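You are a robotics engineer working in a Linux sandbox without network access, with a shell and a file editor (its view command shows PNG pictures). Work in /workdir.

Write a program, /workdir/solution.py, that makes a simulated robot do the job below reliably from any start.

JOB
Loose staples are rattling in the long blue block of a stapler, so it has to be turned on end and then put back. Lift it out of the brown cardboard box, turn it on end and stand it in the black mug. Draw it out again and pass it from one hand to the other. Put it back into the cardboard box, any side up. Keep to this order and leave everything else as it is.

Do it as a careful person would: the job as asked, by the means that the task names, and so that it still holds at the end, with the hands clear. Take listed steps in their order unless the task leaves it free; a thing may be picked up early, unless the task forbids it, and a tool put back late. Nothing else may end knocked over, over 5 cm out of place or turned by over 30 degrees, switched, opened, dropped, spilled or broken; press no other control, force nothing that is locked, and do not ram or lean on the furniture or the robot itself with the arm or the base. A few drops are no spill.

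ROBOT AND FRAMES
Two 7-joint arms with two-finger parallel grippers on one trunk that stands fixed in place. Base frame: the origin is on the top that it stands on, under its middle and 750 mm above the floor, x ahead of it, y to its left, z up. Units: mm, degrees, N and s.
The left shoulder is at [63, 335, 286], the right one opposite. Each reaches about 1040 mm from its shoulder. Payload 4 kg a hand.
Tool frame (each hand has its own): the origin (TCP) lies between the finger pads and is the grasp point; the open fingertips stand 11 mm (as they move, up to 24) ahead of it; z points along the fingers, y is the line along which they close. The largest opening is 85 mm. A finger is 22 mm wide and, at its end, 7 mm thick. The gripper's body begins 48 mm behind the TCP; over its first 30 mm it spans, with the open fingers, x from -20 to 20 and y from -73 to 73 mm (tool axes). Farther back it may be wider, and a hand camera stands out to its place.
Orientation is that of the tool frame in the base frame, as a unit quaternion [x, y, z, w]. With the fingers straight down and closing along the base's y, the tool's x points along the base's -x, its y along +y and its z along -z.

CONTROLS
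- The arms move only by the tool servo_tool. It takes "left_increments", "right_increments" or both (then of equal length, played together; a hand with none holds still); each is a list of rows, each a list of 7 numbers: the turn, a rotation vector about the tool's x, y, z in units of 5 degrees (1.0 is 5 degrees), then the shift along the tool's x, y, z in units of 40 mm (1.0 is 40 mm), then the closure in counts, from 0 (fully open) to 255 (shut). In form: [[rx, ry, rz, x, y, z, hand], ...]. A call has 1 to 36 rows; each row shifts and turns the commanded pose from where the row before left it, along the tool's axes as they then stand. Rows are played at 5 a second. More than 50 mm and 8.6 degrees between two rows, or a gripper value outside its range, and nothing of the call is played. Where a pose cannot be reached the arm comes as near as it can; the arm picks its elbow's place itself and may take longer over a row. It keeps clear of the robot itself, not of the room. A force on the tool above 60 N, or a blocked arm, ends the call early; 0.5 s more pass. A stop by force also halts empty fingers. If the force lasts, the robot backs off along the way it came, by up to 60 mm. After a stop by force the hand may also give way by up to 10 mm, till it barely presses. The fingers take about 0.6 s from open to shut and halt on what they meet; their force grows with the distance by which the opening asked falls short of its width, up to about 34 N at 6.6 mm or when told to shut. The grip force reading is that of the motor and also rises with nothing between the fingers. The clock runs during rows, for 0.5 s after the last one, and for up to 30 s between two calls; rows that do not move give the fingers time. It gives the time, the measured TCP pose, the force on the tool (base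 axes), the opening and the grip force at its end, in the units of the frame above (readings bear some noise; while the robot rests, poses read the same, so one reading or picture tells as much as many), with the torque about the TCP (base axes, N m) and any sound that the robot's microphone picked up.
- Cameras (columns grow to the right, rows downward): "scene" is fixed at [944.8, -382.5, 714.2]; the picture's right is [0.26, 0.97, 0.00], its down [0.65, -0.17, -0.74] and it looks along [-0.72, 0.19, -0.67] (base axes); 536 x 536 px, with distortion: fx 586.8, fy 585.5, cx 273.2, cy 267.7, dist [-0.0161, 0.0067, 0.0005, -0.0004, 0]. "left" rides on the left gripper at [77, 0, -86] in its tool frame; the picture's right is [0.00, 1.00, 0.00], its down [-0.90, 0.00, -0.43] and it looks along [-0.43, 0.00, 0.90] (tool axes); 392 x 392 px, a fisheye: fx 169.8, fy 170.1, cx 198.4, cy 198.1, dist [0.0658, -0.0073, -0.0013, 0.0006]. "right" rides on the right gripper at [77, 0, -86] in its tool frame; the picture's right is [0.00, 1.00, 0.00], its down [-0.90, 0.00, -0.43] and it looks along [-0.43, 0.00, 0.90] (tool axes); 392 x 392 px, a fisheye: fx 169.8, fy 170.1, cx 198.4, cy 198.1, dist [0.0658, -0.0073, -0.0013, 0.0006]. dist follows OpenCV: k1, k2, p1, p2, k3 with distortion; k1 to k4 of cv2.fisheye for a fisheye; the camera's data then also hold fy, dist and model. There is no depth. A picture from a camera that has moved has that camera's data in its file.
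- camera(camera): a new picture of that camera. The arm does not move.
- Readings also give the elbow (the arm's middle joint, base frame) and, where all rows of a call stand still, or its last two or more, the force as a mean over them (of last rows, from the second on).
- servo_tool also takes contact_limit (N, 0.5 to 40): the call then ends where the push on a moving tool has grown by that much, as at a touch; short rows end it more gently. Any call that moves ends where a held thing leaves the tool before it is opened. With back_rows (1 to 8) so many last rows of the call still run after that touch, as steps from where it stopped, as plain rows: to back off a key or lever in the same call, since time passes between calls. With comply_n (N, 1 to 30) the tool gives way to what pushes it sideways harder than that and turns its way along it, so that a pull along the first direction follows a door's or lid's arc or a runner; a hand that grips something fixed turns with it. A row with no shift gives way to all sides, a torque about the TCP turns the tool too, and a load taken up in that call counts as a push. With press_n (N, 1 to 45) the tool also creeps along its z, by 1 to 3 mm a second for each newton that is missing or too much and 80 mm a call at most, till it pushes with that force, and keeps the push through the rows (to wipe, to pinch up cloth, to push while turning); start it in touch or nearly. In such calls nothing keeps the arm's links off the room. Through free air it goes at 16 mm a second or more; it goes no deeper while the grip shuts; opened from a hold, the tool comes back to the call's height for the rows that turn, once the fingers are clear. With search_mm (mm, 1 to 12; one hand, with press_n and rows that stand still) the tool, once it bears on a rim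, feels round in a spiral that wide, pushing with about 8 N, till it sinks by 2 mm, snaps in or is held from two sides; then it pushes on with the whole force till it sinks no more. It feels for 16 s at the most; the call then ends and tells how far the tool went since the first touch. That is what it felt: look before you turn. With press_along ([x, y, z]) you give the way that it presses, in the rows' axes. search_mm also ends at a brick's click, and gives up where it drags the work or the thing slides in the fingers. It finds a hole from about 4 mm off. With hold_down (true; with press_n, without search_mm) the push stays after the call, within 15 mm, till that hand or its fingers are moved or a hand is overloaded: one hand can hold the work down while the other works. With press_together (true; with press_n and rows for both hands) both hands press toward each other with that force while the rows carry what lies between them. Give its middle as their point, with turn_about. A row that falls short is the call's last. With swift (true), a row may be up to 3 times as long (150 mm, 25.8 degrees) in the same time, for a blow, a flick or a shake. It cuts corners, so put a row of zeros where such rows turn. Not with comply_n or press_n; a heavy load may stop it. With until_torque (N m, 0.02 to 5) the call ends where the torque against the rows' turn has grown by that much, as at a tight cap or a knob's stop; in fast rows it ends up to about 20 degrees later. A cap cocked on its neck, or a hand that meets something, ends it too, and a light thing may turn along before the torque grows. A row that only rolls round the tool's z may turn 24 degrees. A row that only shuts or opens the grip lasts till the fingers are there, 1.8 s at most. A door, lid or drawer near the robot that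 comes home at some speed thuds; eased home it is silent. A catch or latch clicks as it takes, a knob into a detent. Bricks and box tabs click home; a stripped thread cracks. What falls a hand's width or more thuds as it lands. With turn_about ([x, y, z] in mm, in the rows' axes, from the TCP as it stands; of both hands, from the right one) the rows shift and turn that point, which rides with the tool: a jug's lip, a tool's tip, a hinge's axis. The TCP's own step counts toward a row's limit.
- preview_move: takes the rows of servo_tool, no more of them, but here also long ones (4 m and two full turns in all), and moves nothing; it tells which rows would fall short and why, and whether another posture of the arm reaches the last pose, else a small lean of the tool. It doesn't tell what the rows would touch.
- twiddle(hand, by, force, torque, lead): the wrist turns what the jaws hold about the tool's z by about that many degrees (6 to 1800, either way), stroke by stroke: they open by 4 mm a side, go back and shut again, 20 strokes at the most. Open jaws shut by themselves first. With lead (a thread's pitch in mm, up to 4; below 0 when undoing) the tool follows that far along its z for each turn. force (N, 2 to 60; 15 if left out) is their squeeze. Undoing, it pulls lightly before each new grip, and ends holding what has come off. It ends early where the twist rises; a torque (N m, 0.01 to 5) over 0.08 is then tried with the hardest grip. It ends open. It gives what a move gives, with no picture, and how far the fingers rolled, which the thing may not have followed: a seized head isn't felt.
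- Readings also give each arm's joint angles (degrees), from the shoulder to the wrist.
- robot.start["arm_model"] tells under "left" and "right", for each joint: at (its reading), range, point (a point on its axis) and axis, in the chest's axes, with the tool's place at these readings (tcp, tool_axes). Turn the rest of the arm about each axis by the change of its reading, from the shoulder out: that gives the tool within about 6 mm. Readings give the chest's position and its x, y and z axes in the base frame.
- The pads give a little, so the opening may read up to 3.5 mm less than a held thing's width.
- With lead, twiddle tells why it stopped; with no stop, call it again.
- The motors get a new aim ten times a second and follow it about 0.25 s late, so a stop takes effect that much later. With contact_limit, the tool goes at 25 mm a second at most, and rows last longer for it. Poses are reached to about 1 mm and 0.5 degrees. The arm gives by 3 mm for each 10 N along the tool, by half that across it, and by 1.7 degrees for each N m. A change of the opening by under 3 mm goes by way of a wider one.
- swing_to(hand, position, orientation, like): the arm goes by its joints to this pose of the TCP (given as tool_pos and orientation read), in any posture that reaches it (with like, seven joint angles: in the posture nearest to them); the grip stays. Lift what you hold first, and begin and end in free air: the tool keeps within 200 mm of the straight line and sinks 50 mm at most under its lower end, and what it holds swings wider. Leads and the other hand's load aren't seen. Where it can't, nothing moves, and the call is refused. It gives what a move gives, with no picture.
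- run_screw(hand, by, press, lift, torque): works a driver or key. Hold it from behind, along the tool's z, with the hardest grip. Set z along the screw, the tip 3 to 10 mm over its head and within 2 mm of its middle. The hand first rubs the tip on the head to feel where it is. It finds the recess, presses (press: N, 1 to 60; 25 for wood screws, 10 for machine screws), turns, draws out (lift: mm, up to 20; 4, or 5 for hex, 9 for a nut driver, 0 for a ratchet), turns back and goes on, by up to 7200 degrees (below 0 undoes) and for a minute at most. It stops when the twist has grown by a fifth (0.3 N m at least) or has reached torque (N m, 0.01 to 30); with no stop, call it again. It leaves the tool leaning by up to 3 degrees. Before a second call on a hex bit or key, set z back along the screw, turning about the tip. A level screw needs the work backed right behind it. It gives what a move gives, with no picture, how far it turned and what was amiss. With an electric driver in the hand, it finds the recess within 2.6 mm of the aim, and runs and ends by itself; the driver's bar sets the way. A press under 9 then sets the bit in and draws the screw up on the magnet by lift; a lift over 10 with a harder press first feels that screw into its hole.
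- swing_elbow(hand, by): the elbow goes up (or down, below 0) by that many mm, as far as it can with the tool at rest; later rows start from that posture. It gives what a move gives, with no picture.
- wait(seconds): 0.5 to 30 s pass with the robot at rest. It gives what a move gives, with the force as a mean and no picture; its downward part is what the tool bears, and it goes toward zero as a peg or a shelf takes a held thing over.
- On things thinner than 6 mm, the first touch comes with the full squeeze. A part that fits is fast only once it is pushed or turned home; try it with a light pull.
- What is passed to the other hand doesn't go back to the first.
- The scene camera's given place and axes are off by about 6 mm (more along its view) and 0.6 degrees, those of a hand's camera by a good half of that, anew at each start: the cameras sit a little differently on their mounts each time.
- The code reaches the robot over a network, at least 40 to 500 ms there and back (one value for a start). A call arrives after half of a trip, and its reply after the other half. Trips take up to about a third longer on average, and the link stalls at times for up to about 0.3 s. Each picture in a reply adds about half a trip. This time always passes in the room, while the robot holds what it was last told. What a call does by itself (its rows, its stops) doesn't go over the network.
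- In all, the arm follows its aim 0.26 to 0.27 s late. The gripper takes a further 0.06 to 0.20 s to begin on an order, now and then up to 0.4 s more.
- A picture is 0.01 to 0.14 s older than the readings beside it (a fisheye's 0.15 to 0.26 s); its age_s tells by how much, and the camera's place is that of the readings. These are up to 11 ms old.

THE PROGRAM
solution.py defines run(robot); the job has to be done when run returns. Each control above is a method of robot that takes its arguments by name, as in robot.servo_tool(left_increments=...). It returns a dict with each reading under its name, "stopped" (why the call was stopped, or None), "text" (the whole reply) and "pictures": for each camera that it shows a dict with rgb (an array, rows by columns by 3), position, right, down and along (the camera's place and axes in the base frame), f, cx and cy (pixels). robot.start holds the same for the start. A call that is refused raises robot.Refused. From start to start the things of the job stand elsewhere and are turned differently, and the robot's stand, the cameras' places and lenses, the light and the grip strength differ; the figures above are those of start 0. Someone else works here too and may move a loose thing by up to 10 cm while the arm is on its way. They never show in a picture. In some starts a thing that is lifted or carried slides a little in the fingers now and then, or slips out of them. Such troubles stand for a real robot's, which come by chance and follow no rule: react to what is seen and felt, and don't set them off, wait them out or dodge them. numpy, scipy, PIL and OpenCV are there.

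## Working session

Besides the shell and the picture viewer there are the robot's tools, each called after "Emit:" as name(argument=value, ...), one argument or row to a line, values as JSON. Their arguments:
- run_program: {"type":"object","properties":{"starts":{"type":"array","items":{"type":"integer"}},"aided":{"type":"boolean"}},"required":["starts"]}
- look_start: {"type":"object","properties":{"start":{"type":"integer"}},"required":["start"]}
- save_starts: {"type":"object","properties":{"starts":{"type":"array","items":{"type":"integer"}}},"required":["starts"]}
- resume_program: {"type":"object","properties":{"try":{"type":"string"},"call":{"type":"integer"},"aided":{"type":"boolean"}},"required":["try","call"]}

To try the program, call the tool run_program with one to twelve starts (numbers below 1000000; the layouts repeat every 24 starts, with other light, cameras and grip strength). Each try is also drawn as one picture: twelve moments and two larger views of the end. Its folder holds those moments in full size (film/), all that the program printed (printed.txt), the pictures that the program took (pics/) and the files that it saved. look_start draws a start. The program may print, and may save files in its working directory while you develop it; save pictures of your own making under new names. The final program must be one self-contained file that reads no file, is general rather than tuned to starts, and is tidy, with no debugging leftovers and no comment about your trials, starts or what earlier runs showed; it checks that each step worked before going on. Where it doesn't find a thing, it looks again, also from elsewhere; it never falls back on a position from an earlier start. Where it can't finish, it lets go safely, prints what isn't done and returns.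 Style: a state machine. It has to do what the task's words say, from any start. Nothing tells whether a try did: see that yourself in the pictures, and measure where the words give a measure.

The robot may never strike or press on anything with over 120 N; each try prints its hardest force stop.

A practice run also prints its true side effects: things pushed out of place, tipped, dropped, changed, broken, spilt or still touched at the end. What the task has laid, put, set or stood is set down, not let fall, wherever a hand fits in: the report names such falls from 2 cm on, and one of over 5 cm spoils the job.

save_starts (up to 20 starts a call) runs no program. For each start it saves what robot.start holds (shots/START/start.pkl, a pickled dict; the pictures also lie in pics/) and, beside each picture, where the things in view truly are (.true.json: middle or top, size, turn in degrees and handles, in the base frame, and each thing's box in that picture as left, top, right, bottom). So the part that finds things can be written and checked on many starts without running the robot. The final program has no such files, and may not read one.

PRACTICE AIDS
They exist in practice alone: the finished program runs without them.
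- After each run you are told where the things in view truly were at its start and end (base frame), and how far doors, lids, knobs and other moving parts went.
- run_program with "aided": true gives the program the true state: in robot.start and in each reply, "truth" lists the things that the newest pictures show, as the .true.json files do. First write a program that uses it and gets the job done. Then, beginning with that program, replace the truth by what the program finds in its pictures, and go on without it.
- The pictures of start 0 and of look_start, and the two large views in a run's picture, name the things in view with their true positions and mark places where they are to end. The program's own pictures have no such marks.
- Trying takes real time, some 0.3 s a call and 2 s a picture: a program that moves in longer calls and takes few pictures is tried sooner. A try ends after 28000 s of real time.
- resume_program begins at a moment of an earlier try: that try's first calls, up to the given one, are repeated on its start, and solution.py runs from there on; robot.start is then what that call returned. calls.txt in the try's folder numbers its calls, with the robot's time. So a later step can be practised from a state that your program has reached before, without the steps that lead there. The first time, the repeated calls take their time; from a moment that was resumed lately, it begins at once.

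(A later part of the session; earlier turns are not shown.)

```bash
cd /workdir && cat src/g_job.py
```

```text
# ------------------------------------------------------------------ finding things

ON_TABLE, FROM_AFAR = (15, 15, 0, 0, 0, 8), (15, 15, 5, 0, 0, 8)
MOUNT_DOUBT = np.array([3, 3, 5, 0.5, 0.5, 0.5])
LOOKOUTS = [(460, -170), (460, 170), (420, -420), (420, 420), (640, -250), (640, 250)]


def upended(mug, heading, end, tip, middle=26.5):
    """The stapler upright over the mug's axis, its hinge (end 1) or nose (end -1) down at height tip."""
    axes = turn(Z, heading) @ turn(Y, 90 * end)
    return Pose(mug.p * [1, 1, 0] + Z * (tip + STAPLER_HALF_LENGTH), axes) @ Pose(-Z * middle)


def lying(place, heading, roll, floor):
    """The stapler flat on its base (roll 0) or on a side (roll 90, -90), its middle over a place."""
    height = floor + (STAPLER_HALF_WIDTH if roll else 28)
    return Pose(place.p * [1, 1, 0] + Z * height, place.R @ turn(Z, heading) @ turn(X, roll)) @ Pose(-Z * 28)


class Scene:
    """Where the box, the mug and the stapler are, and how to find them."""

    def __init__(self, link):
        self.hands = [Hand(link, "right"), Hand(link, "left")]
        self.camera = Camera(link, "scene")
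        self.box = self.mug = self.stapler = None

    def holder(self):
        return next((hand for hand in self.hands if hand.load is not None), None)

    def nearest(self, point):
        return min(self.hands, key=lambda hand: np.linalg.norm(point - hand.arm.shoulder))

    def make_way(self, hand):
        for other in self.hands:
            if other is not hand:
                other.park()

    def in_box(self, points):
        return bool((np.abs(self.box.inverse(points)[..., :2]) < BOX_HALF + 2).all())

    def in_mug(self, stapler):
        return abs(stapler.R[2, 0]) > 0.85 and np.linalg.norm((stapler(Z * 26) - self.mug.p)[:2]) < 30

    def room(self, hand_poses, opening):
        """The least gap (mm) of a hand to table, box and mug; little where it dips among other things."""
        blocks = hand_blocks(opening)
        walls = np.vstack([self.box(BOX_WALLS), self.mug(MUG_WALL)])
        return min(min(block_distance(blocks, pose.inverse(walls)),
                       pose(block_points(blocks))[:, 2].min() + 2,
                       max(3, pose(block_points(blocks[6:]))[:, 2].min() - CLUTTER_HEIGHT + 8))
                   for pose in hand_poses)

    def look(self, point, height, twists=(0, 45, -45, 90, -90), aside=0, hand=None):
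        """A picture from over a point, or from so far aside of it."""
        hand = hand or self.holder() or self.nearest(point)
        if hand.load is not None:
            aside = 110
        self.make_way(hand)
        poses = [hand.above(point, height, twist) @ Pose(Y * side * aside)
                 for twist in twists for side in (1, -1)]
        hand.travel(choose(poses, hand.ease, 18, 3, f"look at {np.round(point[:2])}"))
        return hand.view(past_load=True)

    def tour(self, last_seen):
        """Pictures from one place after another."""
        places = LOOKOUTS if last_seen is None else [last_seen.p[:2]] + LOOKOUTS
        for i, place in enumerate(places):
            with contextlib.suppress(OutOfReach):
                yield self.look(np.r_[place, 0], 300, aside=100 if i == 0 and last_seen else 0)
            if i == 0:
                yield self.camera.view()

    def find(self, shape, name, last_seen):
        """Find the box or the mug: spot it from afar, then make sure from close by."""
        def likeness(view, guess):
            pose = fit([view], [Guess(shape, guess, FROM_AFAR)])[0][0]
            share = support(view, shape, pose) * (0.75 + 0.25 * blackness(view, pose) if shape is RIM else 1)
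            return share, Pose(pose.p * [1, 1, 0], pose.R)

        top, refuted = shape.corners[:, 2].max(), []
        for view in self.tour(last_seen):
            rated = [likeness(view, place) for place in likely_places(view, shape, top, 6)]
            for share, place in sorted(rated, key=lambda r: -r[0])[:2]:
                if share < 0.5 or any(place.gap(other)[0] < 20 for other in refuted):
                    continue
                with contextlib.suppress(OutOfReach):
                    share, pose = likeness(self.look(place.p, 250, aside=100 if shape is RIM else 0), place)
                    if share > (0.78 if shape is RIM else 0.65):
                        return pose
                refuted.append(place)
        raise Trouble(f"the {name} is not to be seen")

    def find_box(self):
        self.box = self.find(BOX, "box", self.box)

    def find_mug(self):
        self.mug = self.find(RIM, "mug", self.mug)

    def inspect(self, hand, point, lowest):
        """Three close pictures of a place from different sides."""
        return [self.look(point, lowest + rise, (twist, twist / 2, 0), hand=hand)
                for twist, rise in ((-80, 80), (0, 40), (80, 0))]

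    def calibrate(self, hand):
        """Learn how a hand's camera sits on its mount from three pictures of the box."""
        hand.camera.mount = Pose()
        views = self.inspect(hand, self.box.p, 160)
        (box,), mount = fit(views, [Guess(BOX, self.box, ON_TABLE)], MOUNT_DOUBT)
        for view in views:
            view.pose = view.pose @ mount
        if min(support(view, BOX, box) for view in views) < 0.6:
            raise Trouble("the box is not where it was")
        self.box, hand.camera.mount = box, mount
        return views

    def stapler_in(self, views, guesses):
        """The stapler's pose that the pictures bear out best, if any does well enough."""
        def rating(guess, pose):
            return (min(support(view, COVER, pose, guess.above) for view in views),
                    np.mean([support(view, BASE, pose, guess.above) for view in views]))

        rated = []
        for guess in guesses:
            pose = fit(views, [guess])[0][0]
            cover, base = rating(guess, pose)
            if cover > 0.65:
                rated.append((cover + 0.2 * base, pose))
        return max(rated, key=lambda r: r[0])[1] if rated else None

    def resting_guesses(self, view, place):
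        """The ways the stapler may lie so that its cover shows at a place seen at the box's height."""
        guesses = []
        for roll, height in ((0, 54), (90, 21), (-90, 21)):
            ray = place.p + Z * BOX_HEIGHT - view.pose.p
            cover = view.pose.p + ray * (height - view.pose.p[2]) / ray[2]
            for heading in (0, 180):
                pose = lying(Pose(cover, place.R), heading, roll, BOX_FLOOR * self.in_box(cover))
                pose = pose.shifted((cover - pose(COVER.corners.mean(0))) * [1, 1, 0])
                guesses.append(Guess(COVER, pose, (12, 12, 12, 8, 8, 8)))
        return guesses

    def spot_stapler(self, views):
        places = likely_places(views[0], COVER, BOX_HEIGHT, 2)
        return self.stapler_in(views, [g for place in places for g in self.resting_guesses(views[0], place)])

    def find_stapler(self, hand):
        """Find the stapler wherever it has come to rest: in the box, in the mug or on the table."""
        self.stapler = self.stapler or self.box
        found = self.spot_stapler(self.inspect(hand, self.box.p, 170))
        if not found:
            with contextlib.suppress(OutOfReach):
                found = self.stapler_in(self.inspect(hand, self.mug.p, 220), [
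                    Guess(COVER, upended(self.mug, heading, end, MUG_FLOOR), (2, 6, 6, 20, 6, 6), above=MUG_HEIGHT + 5)
                    for heading in range(0, 360, 45) for end in (1, -1)])
        if not found:
            for view in self.tour(self.stapler):
                for place in likely_places(view, COVER, BOX_HEIGHT, 1):
                    with contextlib.suppress(OutOfReach):
                        found = self.spot_stapler(self.inspect(hand, place.p, 170))
                if found:
                    break
        if not found:
            raise Trouble("the stapler is not to be seen")
        self.stapler = found

    def track_stapler(self, hand):
        """Make sure that the stapler is where it was, or nearly so; tells how far off it was."""
        if self.in_mug(self.stapler):
            guess = Guess(COVER, self.stapler, (2, 6, 6, 8, 5, 5), above=MUG_HEIGHT + 5)
        else:
            guess = Guess(COVER, self.stapler, (10, 10, 1.5, 1, 1, 6), Pose(self.stapler.p))
        found = self.stapler_in([hand.view()], [guess])
        if not found:
            raise Trouble("the stapler is not where it was")
        off, self.stapler = self.stapler.gap(found)[0], found
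        return off

    def track_load(self, hand):
        """Measure how the stapler sits in the fingers, which it may have slid or pivoted in."""
        view, tool = hand.view(), hand.pose
        for pivots, enough in (((0,), 0.85), ((0, 15, -15, 30, -30, 50, -50, 70, -70), 0)):
            found = self.stapler_in([view], [
                Guess(COVER, tool @ Pose(R=turn(Y, pivot)) @ hand.load, (8, 1, 8, 1, 12, 1), tool)
                for pivot in pivots])
            if found and support(view, COVER, found) > enough:
                hand.load, self.stapler = tool.inverse @ found, found
                return view
        raise Trouble(f"the stapler is not to be seen in the {hand.side} hand")

    def track(self, view, shape, pose, name):
        """The box or the mug in a picture from close by, where it was or nearly so."""
        pose = fit([view], [Guess(shape, pose, ON_TABLE)])[0][0]
        if support(view, shape, pose) < 0.55:
            raise Trouble(f"the {name} is not where it was")
        return pose


# ------------------------------------------------------------------ the job

class State(enum.Enum):
    SURVEY = "find the things"
    PICK_UP = "take up the stapler"
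    STAND_IN_MUG = "stand the stapler on end in the mug"
    PASS_OVER = "draw it out and pass it to the other hand"
    PUT_BACK = "put it back into the box"
    CHECK = "make sure that it lies in the box"
    RECOVER = "get clear and look again"
    DONE = "done"


class Job:
    MOST_TROUBLES = 4
    STANDOFF = 65.0

    def __init__(self, robot):
        self.scene = Scene(Link(robot))
        self.giver = self.taker = None
        self.to_do = [State.STAND_IN_MUG, State.PASS_OVER, State.PUT_BACK]

    @property
    def worker(self):
        return self.giver if State.PASS_OVER in self.to_do else self.taker

    def run(self):
        steps = {State.SURVEY: self.survey, State.PICK_UP: self.pick_up,
                 State.STAND_IN_MUG: self.stand_in_mug, State.PASS_OVER: self.pass_over,
                 State.PUT_BACK: self.put_back, State.CHECK: self.check, State.RECOVER: self.recover}
        state, troubles = State.SURVEY, 0
        while state is not State.DONE:
            try:
                state = steps[state]()
            except Trouble as trouble:
                print(f"Could not {state.value}: {trouble}.")
                troubles += 1
                if troubles > self.MOST_TROUBLES:
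                    return self.give_up()
                state = State.RECOVER
        print("Done: the stapler stood in the mug, changed hands and is back in the box.")

    def survey(self):
        scene = self.scene
        for hand in scene.hands:
            hand.unfold()
        scene.find_box()
        for hand in reversed(scene.hands):
            views = scene.calibrate(hand)
        scene.stapler = scene.spot_stapler(views)
        scene.find_mug()
        self.giver = scene.nearest(scene.mug.p)
        self.taker = next(hand for hand in scene.hands if hand is not self.giver)
        if not scene.stapler:
            scene.find_stapler(self.giver)
        return State.PICK_UP

    def approach(self, tool):
        """Poses on the fingers' way in to a grip."""
        return [tool @ Pose(-Z * back) for back in np.linspace(self.STANDOFF, 0, 4)]

    def take_hold(self, hand, grip):
        """From the standoff, reach in and close the fingers on the stapler."""
        if hand.feel(self.scene.stapler @ grip.tool, 6) > 5:
            raise Trouble("the fingers met something on their way in")
        width = hand.shut()
        if not grip.widths[0] < width < grip.widths[1]:
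            hand.open(grip.opening)
            raise Trouble(f"the fingers closed to {width:.0f} mm")
        load = hand.pose.inverse @ self.scene.stapler
        between = turn_onto(load.R @ grip.tool.R[:, 1], Y)
        hand.load = Pose(R=between) @ load
        hand.load.p[1] -= hand.load(grip.tool.p)[1]

    def pick_up(self):
        scene, hand = self.scene, self.worker
        upright = scene.in_mug(scene.stapler)
        grips = DRAWING_GRIPS if upright else MIDDLE_GRIPS + LIFTING_GRIPS if hand is self.taker else LIFTING_GRIPS

        def rate(grip):
            way = self.approach(scene.stapler @ grip.tool)
            room = scene.room(way, grip.opening)
            return min(room, hand.ease(way[0], way[-1]) / 2) if room > 0 else room

        scene.make_way(hand)
        grip = choose(grips + HINGE_GRIPS, rate, 8, 1, "grip the stapler")
        hand.open(grip.opening)
        standoff = self.approach(scene.stapler @ grip.tool)[0]
        (hand.move if hand.pose.gap(standoff)[0] < 50 else hand.travel)(standoff)
        if scene.track_stapler(hand) > 5:
            hand.move(self.approach(scene.stapler @ grip.tool)[0])
            if scene.track_stapler(hand) > 5 or rate(grip) < 1:
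                raise Trouble("the stapler has been moved")
        self.take_hold(hand, grip)
        # Tipping the free end down as it lifts eases the twist on the pads.
        middle = scene.stapler(STAPLER_MIDDLE)
        tip = np.eye(3) if upright else turn(np.cross(Z, middle - hand.pose.p), 0.45)
        if hand.feel(Pose(middle + Z * 38, tip) @ hand.pose.shifted(-middle), 10) > 5:
            raise Trouble("the stapler is caught on something")
        hand.move(hand.pose.shifted(Z * max(0, MUG_HEIGHT + 20 - hand.lowest(hand.pose))))
        scene.track_load(hand)
        return self.to_do[0]

    def stand_in_mug(self):
        scene, hand = self.scene, self.giver
        end = 1 if hand.load.inverse.p[0] < 0 else -1

        def tool(heading, tip):
            middle = np.interp(tip, (MUG_FLOOR, MUG_HEIGHT), (26.5, 21 if end > 0 else 26.5))
            return upended(scene.mug, heading, end, tip, middle) @ hand.load.inverse

        def rate(heading):
            room = scene.room([tool(heading, MUG_FLOOR)], 60)
            ease = hand.ease(tool(heading, MUG_HEIGHT + 20), tool(heading, MUG_FLOOR))
            return min(ease, 30, 10 * room) - 0.02 * hand.pose.gap(tool(heading, MUG_HEIGHT))[1]

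        try:
            heading = choose(range(0, 360, 15), rate, np.inf, 0, "stand the stapler in the mug")
        except OutOfReach:
            self.lay_in_box(hand)
            raise
        hand.travel(tool(heading, MUG_HEIGHT + 25))
        for _ in range(3):
            scene.mug = scene.track(scene.track_load(hand), RIM, scene.mug, "mug")
            distance, angle = hand.pose.gap(tool(heading, MUG_HEIGHT + 25))
            if distance < 4 and angle < 2.5:
                break
            hand.move(tool(heading, MUG_HEIGHT + 25))
        hand.feel(tool(heading, MUG_HEIGHT + 5), 4)
        short = hand.feel(tool(heading, MUG_FLOOR - 10), 5)
        if not 2 < short < 18:
            raise Trouble("the stapler did not come to rest on the mug's floor")
        scene.stapler = hand.pose @ hand.load
        hand.open(float(hand.read("opening")) + 26)
        hand.move(hand.pose @ Pose(-Z * self.STANDOFF))
        scene.track_stapler(hand)
        if not scene.in_mug(scene.stapler):
            raise Trouble("the stapler does not stand in the mug")
        self.to_do.remove(State.STAND_IN_MUG)
        return State.PICK_UP

    def gap_between_hands(self, grip):
        """The least gap between the hands, in the stapler's frame, as one comes and the other leaves."""
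        holding = self.giver.load.inverse
        pairs = ([(holding, pose) for pose in self.approach(grip.tool)]
                 + [(pose, grip.tool) for pose in self.approach(holding)])
        blocks = hand_blocks(grip.opening + 5)
        points = block_points(blocks, 4)
        return min(block_distance(blocks, (a.inverse @ b)(points)) for pair in pairs for a, b in (pair, pair[::-1]))

    def offers(self, grip):
        """Poses of the stapler low over the box in which each hand comes from above and its own side."""
        giving, taking = self.giver.load.inverse.R[:, 2], grip.tool.R[:, 2]
        across = unit(self.taker.arm.shoulder - self.giver.arm.shoulder)
        even = Rotation.align_vectors([-Z, across], unit([giving + taking, giving - taking]))[0].as_matrix()
        for swing in (0, 20, -20, 45, -45):
            for tip in (28, 15, 0, -15):
                axes = turn(Z, swing) @ turn(np.cross(Z, across), tip) @ even
                pose = Pose(self.scene.box.p, axes) @ Pose(-Z * 28)
                low = min(self.giver.lowest(pose @ self.giver.load.inverse), self.taker.lowest(pose @ grip.tool))
                yield pose.shifted(Z * (CLUTTER_HEIGHT + 5 - low))

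    def pass_over(self):
        scene, giver, taker = self.scene, self.giver, self.taker

        def rate(offer):
            giving, taking = offer @ giver.load.inverse, offer @ grip.tool
            return min(giver.ease(giving), taker.ease(taking @ Pose(-Z * 150), taking),
                       4 * scene.room([giving, taking], grip.opening))

        try:
            grip = choose(MIDDLE_GRIPS + LIFTING_GRIPS, self.gap_between_hands, 10, 3, "fit in both hands")
            offer = choose(self.offers(grip), rate, 18, 3, "meet the other hand")
        except OutOfReach:
            self.lay_in_box(giver)
            raise
        giver.travel(offer @ giver.load.inverse)
        scene.track_load(giver)
        taker.open(grip.opening)
        taker.travel(scene.stapler @ grip.tool @ Pose(-Z * 150))
        giver.check_load()
        try:
            taker.move(self.approach(scene.stapler @ grip.tool)[0])
            scene.track_load(giver)
            if self.gap_between_hands(grip) < 3:
                raise Trouble("the stapler has slid too far")
            taker.move(self.approach(scene.stapler @ grip.tool)[0])
            self.take_hold(taker, grip)
        except Trouble:
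            taker.open(grip.opening)
            taker.move(taker.pose @ Pose(-Z * 80))
            raise
        giver.open(float(giver.read("opening")) + 26)
        taker.check_load()
        self.to_do.remove(State.PASS_OVER)
        giver.move(giver.pose @ Pose(-Z * 90))
        giver.park()
        taker.check_load()
        scene.track_load(taker)
        return State.PUT_BACK

    def lay_in_box(self, hand):
        scene = self.scene

        def tool(way, height):
            return lying(scene.box, *way, BOX_FLOOR + height) @ hand.load.inverse

        def rate(way):
            room = scene.room([tool(way, 0), tool(way, 25)], float(hand.read("opening")) + 26)
            return min(room, hand.ease(tool(way, 70), tool(way, 0)) / 2) if room > 0 else room

        ways = sorted(((heading, roll) for heading in (0, 180) for roll in (0, 90, -90)),
                      key=lambda way: hand.pose.gap(tool(way, 0))[1] + abs(way[1]))
        way = choose(ways, rate, 6, 1, "lay the stapler into the box")
        over = tool(way, 85)
        (hand.move if hand.pose.gap(over)[0] < 60 and hand.pose.gap(over)[1] < 45 else hand.travel)(over)
        scene.track_load(hand)
        scene.box = scene.track(hand.view(past_load=True), BOX, scene.box, "box")
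        hand.move(tool(way, 60))
        if not 2 < hand.feel(tool(way, -12), 5) < 22:
            raise Trouble("the stapler did not come to rest on the box's floor")
        scene.stapler = hand.pose @ hand.load
        hand.open(float(hand.read("opening")) + 24)
        hand.move(hand.pose @ Pose(-Z * self.STANDOFF), hand.pose.shifted(Z * 130))

    def put_back(self):
        self.lay_in_box(self.taker)
        return State.CHECK

    def check(self):
        scene = self.scene
        view = self.taker.view()
        scene.box = scene.track(view, BOX, scene.box, "box")
        scene.track_stapler(self.taker)
        corners = scene.stapler(BASE.corners)
        if not scene.in_box(corners) or corners[:, 2].max() > BOX_HEIGHT + 5:
            raise Trouble("the stapler does not lie flat in the box")
        self.to_do.clear()
        self.taker.park()
        return State.DONE

    def get_clear(self):
        """Raise the hands straight up, the empty ones first."""
        for hand in sorted(self.scene.hands, key=lambda hand: hand.load is not None):
            with contextlib.suppress(Trouble):
                hand.check_load()
            if hand.load is None and hand.closure == Hand.SHUT and hand.read("opening") > 15:
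                hand.open(min(float(hand.read("opening")) + 24, Hand.FULL_OPENING))
            rise = (CRUISE_EMPTY if hand.load is None else CRUISE_LOADED) - hand.lowest(hand.pose)
            if rise > 5:
                hand.feel(hand.pose.shifted(Z * rise), 15)
            if hand.load is None:
                hand.open()

    def recover(self):
        scene = self.scene
        self.get_clear()
        if self.giver is None:
            return State.SURVEY
        holder = scene.holder()
        if holder:
            scene.make_way(holder)
            scene.track_load(holder)
            (scene.find_mug if self.to_do[0] is State.STAND_IN_MUG else scene.find_box)()
            return self.to_do[0]
        scene.find_box()
        if self.worker is self.giver:
            scene.find_mug()
        scene.find_stapler(self.worker)
        return State.PICK_UP

    def give_up(self):
        """Set down what is held, in the box if that can be done, and leave the hands clear."""
        hand = self.scene.holder()
        if hand:
            with contextlib.suppress(Trouble):
                self.scene.make_way(hand)
                self.lay_in_box(hand)
        if hand and hand.load is not None:
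            with contextlib.suppress(Trouble):
                hand.feel(hand.pose.shifted(-Z * (hand.lowest(hand.pose) + 10)), 5)
                hand.open()
        with contextlib.suppress(Trouble):
            self.get_clear()
        print("Not done: " + "; ".join(state.value for state in self.to_do) + ".")


def run(robot):
    Job(robot).run()
```

```bash
cd /workdir && cat dev/rec.py dev/truth.py dev/lib.py dev/show.py dev/brief.sh dev/exp_grip.py; ls runs | tail -15; ls runs/014_start3
```

```text
# ---- development recorder (not part of the final program)
import pickle, traceback, time as _time
JOB=[]
_init=Job.__init__
def _i(s,r): _init(s,r); JOB.append(s)
Job.__init__=_i
def _where():
    return '/'.join(f.name for f in traceback.extract_stack() if f.name in('survey','pick_up','stand_in_mug','pass_over','put_back','check','recover','give_up','find_mug','find_box','calibrate','find_stapler','track_stapler','track_load'))
class Recorder:
    def __init__(s,robot):
        s._r=robot; s.start=robot.start; s.Refused=robot.Refused; s.log=[]; s.state=dict(robot.start); s.n=0; s.truth=None; s.worst={}
        s.log.append(dict(n=0,note='start',reply=dict(robot.start),state={}))
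    def compare(s):
        if not s.truth or not JOB: return
        sc=JOB[0].scene; t=s.truth; s.truth=None; out=[]
        S,M,B=true_stapler(t),true_mug(t),true_box(t)
        if S is not None:
            out.append(f'S* {S.p.round()} {S.R[:,0].round(2)} {S.R[:,2].round(2)} arm {[x["now"] for x in t if x["name"]=="stapler arm"]}')
            if sc.stapler is not None and ('track' in s.note): out.append(f'dS {S.offset_to(sc.stapler).round(1)}'); s.worst['S']=max(s.worst.get('S',0),round(S.gap(sc.stapler)[0],1))
            for h in sc.hands:
                if h.load is not None:
                    g=S.inverse@h.pose; out.append(f'grip {g.p.round()} {math.degrees(math.atan2(g.R[0,2],-g.R[2,2])):.0f}')
        if M is not None and sc.mug is not None: out.append(f'dM {(sc.mug.p-M)[:2].round(1)}')
        if B is not None and sc.box is not None: out.append(f'dB {(sc.box.p-B.p)[:2].round(1)}')
        print('     ',*out)
    def __getattr__(s,name):
        def f(**kw):
            s.compare()
            r=getattr(s._r,name)(**kw); s.n+=1
            s.state.update({k:v for k,v in r.items() if k not in('pictures','truth','text','arm_model')})
            if name=='camera':
                s.note=_where(); s.truth=r.get('truth'); print(f'  #{s.n} see',kw['camera'],s.note)
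                cam={c.name:(c.mount.p,c.mount.R,c.gains) for c in [h.camera for h in JOB[0].scene.hands]+[JOB[0].scene.camera]}[kw['camera']] if JOB else None
                s.log.append(dict(n=s.n,note=s.note,cam=kw['camera'],reply=r,calib=cam,state={k:v for k,v in s.state.items() if k not in('pictures','truth','text','arm_model')}))
            elif name!='preview_move':
                h=kw.get('hand') or ('left' if 'left_increments' in kw else 'right')
                g=lambda k:s.state[h+'_'+k]
                print(f"  #{s.n} {s.state['clock']:.0f} {name[:3]} {h[0]} n={len(kw.get(h+'_increments',[]))} p={[round(x) for x in g('tool_pos')]} F={g('force')} op={g('opening')} J={[round(j) for j in g('joint angles')]} ez={g('elbow')[2]:.0f}".replace(', ',' '), ('STOP: '+r['stopped'].split('; the commanded')[0].split('): ')[-1][:60]) if r['stopped'] else '', *[f'{k}: {v}' for k,v in r.items() if 'sound' in k or 'short' in k or 'heard' in k])
                s.worst['ez']=min(s.worst.get('ez',999),round(g('elbow')[2]))
            return r
        return f
_run=run
def run(robot):
    global print
    import builtins
    np.set_printoptions(suppress=True)
    out=open('log.txt','w')
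    def print(*a,**k):
        builtins.print(*a,file=out,flush=True)
        if str(a[0]).startswith(('Could','CRASH','Not done','SUM')): builtins.print(*a)
    rec=Recorder(robot)
    try: _run(rec)
    except Exception: print('CRASH',traceback.format_exc())
    finally:
        print('SUM',rec.n,'calls',round(rec.state['clock']),'s',rec.worst)
        pickle.dump(rec.log,open('log.pkl','wb'))
def true_stapler(truth):
    T={t['name']:t for t in truth}
    if 'stapler' not in T or 'stapler arm' not in T: return None
    a=T['stapler arm']; s=T['stapler']
    y=-unit(a['axis'])
    L=np.array([[0,0,16],[59,0,24],[2,0,41],[-40,0,56.]]); W=np.array([s['centre'],a['pivot'],a['centre'],a['handles'][0]])
    R=Rotation.align_vectors(np.r_[W-W.mean(0),[y*150]],np.r_[L-L.mean(0),[Y*150]])[0].as_matrix()
    return Pose(W.mean(0)-R@L.mean(0),R)
def true_mug(truth):
    T={t['name']:t for t in truth}
    if 'mug' not in T: return None
    m=T['mug']; return np.array(m['centre'])*[1,1,0]-turn(Z,m['yaw'])@X*19
def true_box(truth):
    T={t['name']:t for t in truth}
    if 'packing box' not in T: return None
    m=T['packing box']; return Pose(np.array(m['centre'])*[1,1,0],turn(Z,m['yaw']))
def side_grip(u,n,th):
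    return Pose([u,0,n],turn(Y,-th)@np.diag([1.,-1,-1]))
import pickle, glob, os, sys, json
for f in sorted(glob.glob('/workdir/src/[a-g]_*.py')): exec(open(f).read())
exec(open('/workdir/dev/truth.py').read())
np.set_printoptions(precision=2,suppress=True,linewidth=160)
def shot(s):
    d=pickle.load(open(f'/workdir/shots/{s}/start.pkl','rb')); T=[]
    for c in ('scene','left','right'): T+=json.load(open(f'/workdir/shots/{s}/pics/000_{c}.true.json'))['things']
    d['truth']=T; return d
def tile(ims,cols,out='/workdir/dev/c.png'):
    ims=list(ims)
    while len(ims)%cols: ims.append(ims[0]*0)
    cv2.imwrite(out,np.vstack([np.hstack(ims[i:i+cols]) for i in range(0,len(ims),cols)]))
def hand_pose(st,side): return Pose(st[side+'_tool_pos'],Rotation.from_quat(st[side+'_orientation']).as_matrix())
def balance(pic):
    v=View(pic); g=np.stack(np.meshgrid(np.arange(250,700,5.),np.arange(-400,100,5.),[0.]),-1)[:,:,0]
    px=v.project(g); c=v.sample(v.rgb,px)[v.shows(px)&((px[...,1]<230)|(not v.fisheye))]; cl=np.median(c,0); return np.clip(cl.mean()/cl,.8,1.25)
def mkview(e,mount=Pose(),gains=(1,1,1)):
    cam=e['cam']; bl=[]
    if cam!='scene':
        P=hand_pose(e['state'],cam); bl=[P(cuboid(*b)) for b in hand_blocks(e['state'][cam+'_opening'])[:7]]
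    return View(e['reply']['pictures'][cam],mount,gains,bl)
def draw(v,items,size=392):
    im=np.clip(v.rgb,0,255).astype(np.uint8)[...,::-1].copy(); im[v.open==0]//=2
    k=size/len(im); im=cv2.resize(im,(size,size))
    for shape,pose,col in items:
        pts,_=silhouette(pose(shape.corners),v.pose.p,3)
        for p in (v.project(pts)+.5)*k-.5: cv2.circle(im,tuple(int(round(x)) for x in p),0,col,-1)
    return im
exec(open('/workdir/dev/lib.py').read())
def load(run):
    L=pickle.load(open(glob.glob(f'/workdir/runs/{run}*')[0]+'/log.pkl','rb')); return {e['n']:e for e in L[1:]}
def ev(e):
    p,R,g=e['calib']; return mkview(e,Pose(p,R),g if g is not None else balance(e['reply']['pictures'][e['cam']]))
if __name__=='__main__' and len(sys.argv)>1:
    L=load(sys.argv[1]); ns=[int(a) for a in sys.argv[2:]] or list(L)[:30]; ims=[]
    for n in ns:
        e=L[n]; im=cv2.resize(e['reply']['pictures'][e['cam']]['rgb'][...,::-1],(392,392) if len(ns)<=8 else (280,280),interpolation=cv2.INTER_AREA).copy()
        cv2.putText(im,f"{n} {e['cam'][0]} {e['note'][-26:]}",(2,12),0,0.45,(0,0,255),1); ims.append(im)
    tile(ims,min(len(ims),4 if len(ns)<=8 else 6))
#!/bin/bash
# per run: grip angles over time and worst errors
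for d in /workdir/runs/$1_start*; do echo -n "$(basename $d) "; python3 - "$d" <<'PY'
import sys,re
t=open(sys.argv[1]+'/log.txt').read()
g=re.findall(r'grip \[ *(\S+) +\S+ +(\S+?)\] (\S+)',t)
out=[];last=None
for u,n,th in g:
    c=(round(float(u)),round(float(n)),int(th))
    if last is None or max(abs(a-b) for a,b in zip(c,last))>2: out.append('%d/%d/%d'%c); last=c
print(' '.join(out))
PY
done

def run(robot):
    link=Link(robot); L,R=Hand(link,'left'),Hand(link,'right')
    R.unfold(); L.unfold()
    def S(): return true_stapler(link.call('camera',camera='right')['truth'])
    B=true_box(robot.start['truth']); home=B.shifted(Z*4); s=home
    R.open(60); R.travel((s@cover_grip(-44,50,22).tool).shifted(Z*70))
    for u in (-28,-33,-36,-39,-43,-47):
      line=f'SUM u{u}:'
      for th in (0,14,22,30,42):
        line+=f' | th{th}'
        for n in (49,54):
            g=cover_grip(u,n,th).tool
            R.move(s@g); R.move(s@g); w=R.shut()
            R.move(R.pose.shifted(Z*3))
            P=R.pose; ax=s.R[:,1]
            R.follow([Pose(P.p,turn(ax,a)@P.R) for a in (1,2,3,4,5,6,7,7)]); t=R.read('torque')@ax
            link.call('wait',seconds=0.5); t=(t+2*R.read('torque')@ax)/3
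            line+=f' {-t:.2f}'
            R.open(60); s=S()
      print(line)
009_start9
010_start3
011_start3
012_start3
013_start3
014_start11
014_start12
014_start13
014_start14
014_start15
014_start16
014_start3
014_start5
014_start6
014_start8
calls.txt
film
film.png
log.pkl
log.txt
pics
printed.txt
solution.py
```

```bash
cd /workdir && bash dev/brief.sh 014; cut -c1-200 runs/014_start15/log.txt | sed -n 30,110p
```

```text
014_start11 -31/63/18 -56/57/29 -59/56/34 25/45/-20
014_start12 
014_start13 -35/49/22 -48/48/41 27/44/-20
014_start14 -38/49/25 -42/52/24 -44/48/39 25/43/-21
014_start15 -39/51/22 -72/58/31 -78/33/89
014_start16 -37/50/22 -41/53/20 -48/47/40 -51/47/43 26/41/-20 26/41/-23
014_start3 43/38/-14 46/38/-15 48/35/-16
014_start5 -37/50/22 -49/49/41 26/45/-19
014_start6 -35/50/22 -48/46/41 27/43/-21
014_start8 -37/51/22 -78/63/29 -83/47/71 -36/52/22 -32/64/17 -35/52/22
  #22 see right survey/find_mug
      S* [460. -30.   4.] [ 0.  1. -0.] [0. 0. 1.] arm [-0.0] dB [1.2 0.6]
  #23 61 ser r n=12 p=[484 -458 251] F=[0.0 -0.5 0.2] op=85.1 J=[-20 21 -4 91 1 68 12] ez=678 
  #24 see right survey/find_mug
      dM [1.6 0.4] dB [1.2 0.6]
  #25 63 ser r n=4 p=[484 -457 251] F=[1.1 -0.8 -0.3] op=60.0 J=[-20 21 -4 91 1 68 12] ez=678 
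  #26 68 ser r n=20 p=[458 -88 112] F=[-0.2 0.9 -0.4] op=60.0 J=[-8 37 -37 109 2 30 67] ez=623 
  #27 69 ser r n=2 p=[461 -90 115] F=[0.0 -0.9 -0.1] op=60.0 J=[-8 38 -38 108 2 31 67] ez=622 
  #28 see right pick_up/track_stapler
      S* [460. -30.   4.] [ 0.  1. -0.] [0. 0. 1.] arm [-0.0] dS [-0.3 -1.7  0.1 -0.5 -0.3  0.2] dM [1.6 0.4] dB [1.2 0.6]
  #29 73 ser r n=17 p=[461 -68 54] F=[0.0 -0.7 -0.8] op=60.0 J=[-2 44 -33 110 5 22 65] ez=588 
  #30 75 ser r n=5 p=[462 -68 55] F=[0.6 0.3 0.6] op=35.3 J=[-2 44 -33 110 5 22 65] ez=588 
  #31 78 ser r n=13 p=[461 -57 105] F=[-0.6 -0.2 -1.5] op=35.8 J=[21 37 -18 97 12 46 47] ez=623 
  #32 79 ser r n=4 p=[461 -59 201] F=[0.4 0.1 -2.1] op=35.8 J=[19 30 -21 90 9 60 49] ez=652 
  #33 see right pick_up/track_load
      S* [460. -38. 140.] [-0.    0.95 -0.32] [0.01 0.32 0.95] arm [-0.0] dS [ 0.1 -2.   0.3 -1.1  1.   0.4] grip [-39.  -0.  51.] 22 dM [1.6 0.4] dB [0.2 0.6]
  #34 85 ser r n=15 p=[477 -331 233] F=[0.2 -0.3 -2.0] op=35.8 J=[37 39 -2 107 59 84 30] ez=612 
  #35 86 ser r n=2 p=[480 -332 234] F=[-1.1 0.2 -2.8] op=35.8 J=[37 39 -2 107 60 84 31] ez=612 
  #36 see right stand_in_mug/track_load
      S* [ 492. -381.  195.] [-0.    0.01 -1.  ] [-0.24  0.97  0.01] arm [-0.0] dS [ 0.1 -2.4 -1.  -1.5  1.3  0.5] grip [-39.  -0.  51.] 22 dM [ 2.3 -0.8] dB [0.2 0.6]
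  #37 88 ser r n=5 p=[481 -331 217] F=[0.4 0.0 -2.5] op=35.8 J=[37 41 -2 107 59 83 28] ez=605 
  #38 94 ser r n=27 p=[482 -337 125] F=[-0.6 -0.8 -2.4] op=35.2 J=[37 52 -1 108 62 76 17] ez=545 STOP: the force on the tool changed by as much as was asked
  #39 95 ser r n=4 p=[481 -337 125] F=[-0.3 -0.7 0.3] op=61.9 J=[37 52 -1 108 62 76 18] ez=545 
  #40 96 ser r n=3 p=[465 -280 149] F=[0.3 0.2 -0.3] op=61.9 J=[42 50 -4 104 56 83 21] ez=555 
  #41 see right stand_in_mug/track_stapler
      S* [ 494. -383.   82.] [-0.01  0.06 -1.  ] [-0.24  0.97  0.06] arm [-0.0] dS [-3.4 -1.8 -2.9 -0.9  3.9  0.1] dM [ 2.3 -0.8] dB [0.2 0.6]
  #42 98 ser r n=4 p=[464 -279 149] F=[0.4 -0.3 0.0] op=60.6 J=[42 50 -4 103 56 83 21] ez=552 
  #43 100 ser r n=4 p=[470 -288 176] F=[-0.2 -0.1 0.3] op=60.6 J=[32 37 -9 106 52 74 32] ez=624 
  #44 see right pick_up/track_stapler
      S* [ 494. -383.   82.] [-0.01  0.06 -1.  ] [-0.24  0.97  0.06] arm [-0.0] dS [-3.5 -1.9 -3.4 -0.5  2.2 -0.3] dM [ 2.3 -0.8] dB [0.2 0.6]
  #45 104 ser r n=17 p=[483 -338 134] F=[0.6 0.4 -0.6] op=60.6 J=[26 40 -6 110 57 65 30] ez=609 
  #46 106 ser r n=5 p=[483 -338 134] F=[-0.4 -0.1 0.2] op=35.1 J=[26 40 -6 110 57 65 30] ez=609 
  #47 109 ser r n=10 p=[484 -339 172] F=[0.3 -0.6 -2.4] op=33.4 J=[26 35 -7 109 55 69 35] ez=632 
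  #48 110 ser r n=3 p=[484 -338 238] F=[0.8 -0.1 -2.1] op=33.4 J=[25 28 -8 105 52 75 44] ez=658 
  #49 see right pick_up/track_load
Could not take up the stapler: the stapler is not to be seen in the right hand.
      S* [ 494. -382.  157.] [-0.05  0.18 -0.98] [-0.21  0.96  0.18] arm [-0.0] dS [ 69.7  -2.4 -17.8  -1.8   9.1  -1. ] grip [-72.   0.  58.] 31 dM [ 2.3 -0.8] dB [0.2 0.6]
  #50 111 ser r n=2 p=[483 -338 245] F=[-0.4 0.4 -1.3] op=33.4 J=[25 28 -8 105 52 76 45] ez=658 
  #51 see right recover/track_load
Could not get clear and look again: the stapler is not to be seen in the right hand.
      S* [ 493. -381.  164.] [-0.05  0.17 -0.98] [-0.21  0.96  0.18] arm [-0.0] dS [ 76.8  -3.4 -19.   -1.9   8.7  -1.1] grip [-71.   1.  58.] 31 dM [ 2.3 -0.8] dB [0.2 0.6]
  #52 see right recover/track_load
Could not get clear and look again: the stapler is not to be seen in the right hand.
      S* [ 493. -381.  164.] [-0.05  0.17 -0.98] [-0.21  0.96  0.18] arm [-0.0] dS [ 76.2  -3.4 -19.1  -1.9   8.9  -1.1] grip [-72.   1.  58.] 31 dM [ 2.3 -0.8] dB [0.2 0.6]
  #53 see right recover/track_load
Could not get clear and look again: the stapler is not to be seen in the right hand.
      S* [ 493. -381.  164.] [-0.05  0.17 -0.98] [-0.21  0.96  0.18] arm [-0.0] dS [ 76.2  -3.4 -19.1  -1.9   8.9  -1.1] grip [-72.   1.  58.] 31 dM [ 2.3 -0.8] dB [0.2 0.6]
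  #54 see right recover/track_load
Could not get clear and look again: the stapler is not to be seen in the right hand.
      S* [ 493. -381.  164.] [-0.05  0.17 -0.98] [-0.21  0.96  0.18] arm [-0.0] dS [ 76.2  -3.4 -19.1  -1.9   8.9  -1.1] grip [-72.   1.  58.] 31 dM [ 2.3 -0.8] dB [0.2 0.6]
  #55 118 ser r n=19 p=[462 -76 141] F=[0.1 -0.4 -1.0] op=18.6 J=[-18 39 -37 112 -33 31 106] ez=618 
  #56 see right give_up/track_load
      S* [461. -50.  60.] [-0.    0.65 -0.76] [-0.    0.76  0.65] arm [-0.0] dS [-23.   -1.   -0.4   0.2  -8.7  -0.4] grip [-78.  -0.  33.] 89 dM [ 2.3 -0.8] dB [0.2 0.6]
  #57 see right give_up
      S* [461. -50.  60.] [-0.    0.65 -0.76] [-0.    0.76  0.65] arm [-0.0] grip [-78.  -0.  33.] 89 dM [ 2.3 -0.8] dB [0.8 1. ]
  #58 121 ser r n=7 p=[462 -80 103] F=[0.1 -0.5 -3.2] op=18.6 J=[-43 85 -55 109 -36 34 143] ez=326 
  #59 123 ser r n=18 p=[460 -79 89] F=[0.6 -0.2 -2.9] op=18.6 J=[-43 86 -54 108 -35 33 144] ez=320 STOP: the arm was blocked (forearm on something outside)
  #60 124 ser r n=14 p=[460 -79 88] F=[0.0 0.1 -1.4] op=18.6 J=[-43 86 -54 108 -34 33 144] ez=316 STOP: the arm was blocked (forearm on something outside)
  #61 127 ser r n=4 p=[460 -79 88] F=[0.2 0.0 0.4] op=85.2 J=[-43 87 -54 108 -34 33 144] ez=316 
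  #62 132 ser r n=24 p=[459 -80 181] F=[0.1 -0.3 -0.6] op=85.2 J=[-45 75 -60 113 -38 34 137] ez=398 
Not done: draw it out and pass it to the other hand; put it back into the box.
SUM 62 calls 132 s {'ez': 316, 'S': np.float64(79.2)}
```

```bash
cd /workdir && cat runs/014_start5/printed.txt; cut -c1-190 runs/014_start5/log.txt
```

```text
SUM 72 calls 159 s {'ez': 501, 'S': np.float64(3.5)}
  #1 8 swi r n=0 p=[500 -363 320] F=[0.3 -0.7 -0.4] op=85.3 J=[-4 18 1 82 0 79 1] ez=683 
  #2 16 swi l n=0 p=[500 363 320] F=[0.3 -0.4 0.6] op=85.4 J=[-3 18 2 82 -1 80 1] ez=685 
  #3 19 ser r n=9 p=[459 -170 301] F=[0.0 -0.6 0.7] op=85.3 J=[14 18 -10 86 3 76 -3] ez=685 
  #4 see right survey/find_box
      S* [460. -30.   4.] [ 0.  1. -0.] [0. 0. 1.] arm [-0.0]
  #5 22 ser r n=8 p=[456 -26 250] F=[0.4 0.6 -0.2] op=85.3 J=[28 29 -15 79 8 72 -6] ez=655 
  #6 see right survey/find_box
      S* [460. -30.   4.] [ 0.  1. -0.] [0. 0. 1.] arm [-0.0] dB [-1.3  1.5]
  #7 26 ser r n=13 p=[500 -366 319] F=[-0.3 -1.1 1.1] op=85.3 J=[-4 18 1 82 0 80 0] ez=685 
  #8 27 ser r n=2 p=[500 -363 319] F=[-0.2 0.2 0.2] op=85.3 J=[-4 18 1 82 0 80 1] ez=687 
  #9 32 ser l n=20 p=[460 -29 240] F=[-0.4 -0.3 0.9] op=85.4 J=[26 38 -31 71 19 77 66] ez=620 
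  #10 see left survey/calibrate
      S* [460. -30.   4.] [ 0.  1. -0.] [0. 0. 1.] arm [-0.0] dB [-1.3  1.5]
  #11 36 ser l n=14 p=[460 -28 200] F=[-0.1 -0.8 -1.2] op=85.4 J=[35 36 -12 76 7 68 -5] ez=627 
  #12 see left survey/calibrate
      S* [460. -30.   4.] [ 0.  1. -0.] [0. 0. 1.] arm [-0.0] dB [-1.3  1.5]
  #13 39 ser l n=14 p=[457 -28 160] F=[-0.2 -1.2 -0.8] op=85.4 J=[47 38 9 81 -6 62 -76] ez=619 
  #14 see left survey/calibrate
      S* [460. -30.   4.] [ 0.  1. -0.] [0. 0. 1.] arm [-0.0] dB [-0.2 -0.2]
  #15 44 ser l n=16 p=[500 363 320] F=[0.4 0.9 0.3] op=85.4 J=[2 18 9 82 -3 80 3] ez=686 
  #16 47 ser r n=13 p=[462 -30 241] F=[0.6 0.4 -0.1] op=85.3 J=[37 29 0 80 0 71 -80] ez=655 
  #17 see right survey/calibrate
      S* [460. -30.   4.] [ 0.  1. -0.] [0. 0. 1.] arm [-0.0] dB [-0.2 -0.2]
  #18 51 ser r n=14 p=[459 -31 199] F=[0.1 -0.1 0.2] op=85.3 J=[25 32 -18 85 10 64 -9] ez=644 
  #19 see right survey/calibrate
      S* [460. -30.   4.] [ 0.  1. -0.] [0. 0. 1.] arm [-0.0] dB [-0.2 -0.2]
  #20 55 ser r n=14 p=[460 -29 160] F=[-0.5 -0.3 0.0] op=85.3 J=[14 40 -38 87 26 62 58] ez=613 
  #21 see right survey/calibrate
      S* [460. -30.   4.] [ 0.  1. -0.] [0. 0. 1.] arm [-0.0] dB [-0.2  0.9]
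  #22 60 ser r n=16 p=[461 -170 302] F=[-0.2 -0.2 0.0] op=85.3 J=[9 19 -18 86 6 76 -5] ez=683 
  #23 see right survey/find_mug
      S* [460. -30.   4.] [ 0.  1. -0.] [0. 0. 1.] arm [-0.0] dB [-0.2  0.9]
  #24 63 ser r n=10 p=[634 -336 248] F=[0.2 -0.1 -0.2] op=85.3 J=[-6 40 -11 60 7 81 6] ez=612 
  #25 see right survey/find_mug
      S* [460. -30.   4.] [ 0.  1. -0.] [0. 0. 1.] arm [-0.0] dM [-0.8 -0.7] dB [-0.2  0.9]
  #26 66 ser r n=4 p=[633 -336 248] F=[-0.6 -0.6 -0.3] op=60.4 J=[-6 40 -12 60 7 81 6] ez=612 
  #27 70 ser r n=18 p=[457 -88 115] F=[0.5 -0.2 0.4] op=60.4 J=[-10 38 -41 109 7 31 62] ez=618 
  #28 see right pick_up/track_stapler
      S* [460. -30.   4.] [ 0.  1. -0.] [0. 0. 1.] arm [-0.0] dS [ 0.8  0.2 -0.6 -0.4 -0.2  0.4] dM [-0.8 -0.7] dB [-0.2  0.9]
  #29 74 ser r n=17 p=[461 -66 54] F=[1.6 -0.4 -0.4] op=59.8 J=[-3 46 -35 109 10 22 60] ez=586 
  #30 76 ser r n=5 p=[461 -66 54] F=[-0.8 -0.4 0.9] op=35.3 J=[-3 45 -35 109 10 22 60] ez=585 
  #31 80 ser r n=13 p=[461 -57 103] F=[-0.7 -0.4 -1.6] op=35.3 J=[18 38 -22 98 16 44 44] ez=621 
  #32 81 ser r n=4 p=[460 -58 199] F=[0.3 0.2 -2.4] op=35.3 J=[16 30 -26 91 12 59 47] ez=650 
  #33 see right pick_up/track_load
      S* [460. -39. 140.] [ 0.    0.95 -0.31] [-0.01  0.31  0.95] arm [-0.0] dS [ 0.3  0.  -1.1 -0.5  2.5  0.7] grip [-37.  -0.  50.] 22 dM [-0.8 -0.7] dB [-0.2  0.9]
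  #34 87 ser r n=17 p=[603 -214 233] F=[-0.6 0.3 -1.5] op=35.3 J=[39 47 -4 86 67 84 45] ez=573 
  #35 see right stand_in_mug/track_load
      S* [ 628. -257.  194.] [-0.02  0.05 -1.  ] [-0.49  0.87  0.05] arm [-0.0] dS [-0.1 -0.6 -1.2 -0.6  2.2  0.4] grip [-36.   0.  51.] 21 dM [-0.6 -0.9] dB [-0.2  0.9]
  #36 89 ser r n=5 p=[602 -212 214] F=[0.2 0.5 -2.4] op=35.3 J=[40 49 -4 86 67 83 43] ez=558 
  #37 95 ser r n=26 p=[606 -220 120] F=[-0.9 -0.2 0.1] op=35.3 J=[40 59 -2 87 69 78 33] ez=501 STOP: the force on the tool changed by as much as was asked
  #38 96 ser r n=4 p=[606 -220 120] F=[0.2 -0.3 0.3] op=61.7 J=[40 59 -2 87 69 78 33] ez=501 
  #39 98 ser r n=3 p=[576 -168 146] F=[-0.3 0.0 -0.7] op=61.7 J=[45 57 -4 84 65 84 36] ez=510 
  #40 see right stand_in_mug/track_stapler
      S* [ 629. -260.   82.] [ 0.01 -0.01 -1.  ] [-0.5   0.87 -0.01] arm [-0.0] dS [ 0.2 -0.4 -1.8 -0.3 -0.4  0.3] dM [-0.6 -0.9] dB [-0.2  0.9]
  #41 100 ser r n=4 p=[576 -168 146] F=[0.5 0.3 -0.5] op=60.5 J=[45 57 -4 84 65 84 36] ez=514 
  #42 102 ser r n=4 p=[580 -173 170] F=[0.2 0.0 -0.1] op=60.5 J=[36 47 -10 85 58 77 47] ez=573 
  #43 see right pick_up/track_stapler
      S* [ 629. -260.   82.] [ 0.01 -0.01 -1.  ] [-0.5   0.87 -0.01] arm [-0.0] dS [ 0.1 -0.2 -1.9  0.  -1.3  0.2] dM [-0.6 -0.9] dB [-0.2  0.9]
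  #44 106 ser r n=17 p=[603 -218 129] F=[0.3 0.1 -0.9] op=60.5 J=[31 50 -9 87 61 70 46] ez=556 
  #45 108 ser r n=5 p=[603 -218 131] F=[0.5 0.9 2.0] op=35.2 J=[31 50 -9 88 61 70 46] ez=559 
  #46 111 ser r n=10 p=[604 -218 169] F=[0.2 0.1 -2.4] op=35.2 J=[31 46 -9 86 59 73 50] ez=580 
  #47 112 ser r n=4 p=[604 -219 238] F=[0.7 -0.2 -2.4] op=35.2 J=[30 40 -10 82 57 78 58] ez=608 
  #48 see right pick_up/track_load
      S* [ 629. -262.  189.] [ 0. -0. -1.] [-0.5   0.86 -0.01] arm [-0.0] dS [ 1.1  0.2 -2.9  0.5 -1.5  0.3] grip [-49.  -1.  49.] 41 dM [-0.6 -0.9] dB [-0.2  0.9]
  #49 116 ser r n=15 p=[458 -50 204] F=[0.3 0.2 -2.2] op=35.2 J=[19 31 -24 88 12 63 45] ez=647 
  #50 see right pass_over/track_load
      S* [459. -44. 135.] [ 0.02  0.77 -0.63] [-0.01  0.63  0.77] arm [-0.0] dS [ 0.7  0.4 -0.5  0.2 -0.4  0.6] grip [-49.  -1.  50.] 41 dM [-0.6 -0.9] dB [-0.2  0.9]
  #51 118 ser l n=4 p=[500 362 319] F=[-0.3 -0.1 0.0] op=60.1 J=[2 18 9 82 -3 80 3] ez=686 
  #52 124 ser l n=23 p=[459 134 229] F=[0.2 0.1 -0.3] op=60.1 J=[-6 31 6 113 -65 73 -36] ez=647 
  #53 125 ser l n=4 p=[458 60 186] F=[0.1 0.5 -0.1] op=60.1 J=[2 36 1 116 -75 63 -30] ez=622 
  #54 see right pass_over/track_load
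      S* [459. -44. 135.] [ 0.02  0.77 -0.64] [-0.01  0.64  0.77] arm [-0.0] dS [ 1.   0.7 -1.1  0.3 -0.9  0.4] grip [-49.  -0.  49.] 41 dM [-0.6 -0.9] dB [-0.2  0.9]
  #55 127 ser l n=2 p=[459 60 187] F=[0.5 0.0 -0.2] op=60.1 J=[2 36 1 115 -75 63 -31] ez=626 
  #56 131 ser l n=17 p=[459 6 153] F=[0.2 -0.5 -0.4] op=60.1 J=[7 41 -2 115 -83 57 -27] ez=603 
  #57 133 ser l n=5 p=[459 5 153] F=[-0.1 -0.7 0.1] op=35.1 J=[7 41 -2 115 -83 57 -27] ez=603 
  #58 135 ser r n=4 p=[458 -50 204] F=[0.6 -0.3 -0.8] op=61.8 J=[19 31 -24 88 12 63 45] ez=648 
  #59 136 ser r n=4 p=[459 -55 292] F=[0.0 1.0 0.4] op=61.8 J=[18 26 -25 78 10 77 48] ez=667 
  #60 140 ser r n=16 p=[501 -362 322] F=[0.4 0.4 0.2] op=61.8 J=[-4 18 1 81 0 80 0] ez=684 
  #61 see left pass_over/track_load
      S* [459. -44. 135.] [ 0.02  0.77 -0.63] [-0.01  0.63  0.77] arm [-0.0] dS [-2.7  0.5 -2.2  0.2  0.4  0.2] grip [26.  0. 45.] -19 dM [-0.6 -0.9] dB [-0.2  0.9]
  #62 143 ser l n=7 p=[460 -1 136] F=[-0.5 -0.3 -0.9] op=35.1 J=[47 34 25 100 -43 48 -88] ez=632 
  #63 see left put_back/track_load
      S* [460. -26.  90.] [-0.    1.    0.01] [-0.   -0.01  1.  ] arm [-0.0] dS [-0.3  0.7 -3.4  0.1 -2.1  0.2] grip [26.  0. 46.] -19 dM [-0.6 -0.9] dB [-0.2  0.9]
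  #64 see left put_back
      S* [460. -26.  90.] [-0.    1.    0.01] [-0.   -0.01  1.  ] arm [-0.0] grip [26.  0. 46.] -19 dM [-0.6 -0.9] dB [-0.2 -0.8]
  #65 144 ser l n=2 p=[460 -2 113] F=[0.2 0.4 -0.5] op=35.1 J=[43 36 21 103 -49 44 -80] ez=626 
  #66 149 ser l n=19 p=[461 -4 49] F=[-0.8 -0.9 -1.0] op=35.1 J=[39 43 16 104 -56 37 -72] ez=594 STOP: the force on the tool changed by as much as was asked
  #67 151 ser l n=4 p=[461 -3 49] F=[-0.3 0.5 -0.5] op=59.4 J=[39 43 16 104 -55 37 -73] ez=593 
  #68 153 ser l n=6 p=[460 -4 181] F=[0.7 -0.3 0.1] op=59.4 J=[46 30 25 98 -41 52 -90] ez=648 
  #69 see left check
      S* [461. -30.   4.] [-0.  1.  0.] [0. 0. 1.] arm [-0.0] dM [-0.6 -0.9] dB [-0.3 -0.3]
  #70 see left check/track_stapler
      S* [461. -30.   4.] [-0.  1.  0.] [0. 0. 1.] arm [-0.0] dS [-1.5  0.6 -2.7  0.1  0.   0. ] dM [-0.6 -0.9] dB [-0.3 -0.3]
  #71 158 ser l n=18 p=[499 365 317] F=[-1.3 -0.1 0.7] op=59.4 J=[12 18 23 83 -7 80 8] ez=683 
  #72 159 ser l n=2 p=[501 363 320] F=[0.4 0.0 0.1] op=59.4 J=[12 19 23 82 -7 81 7] ez=686 
Done: the stapler stood in the mug, changed hands and is back in the box.
SUM 72 calls 159 s {'ez': 501, 'S': np.float64(3.5)}
```

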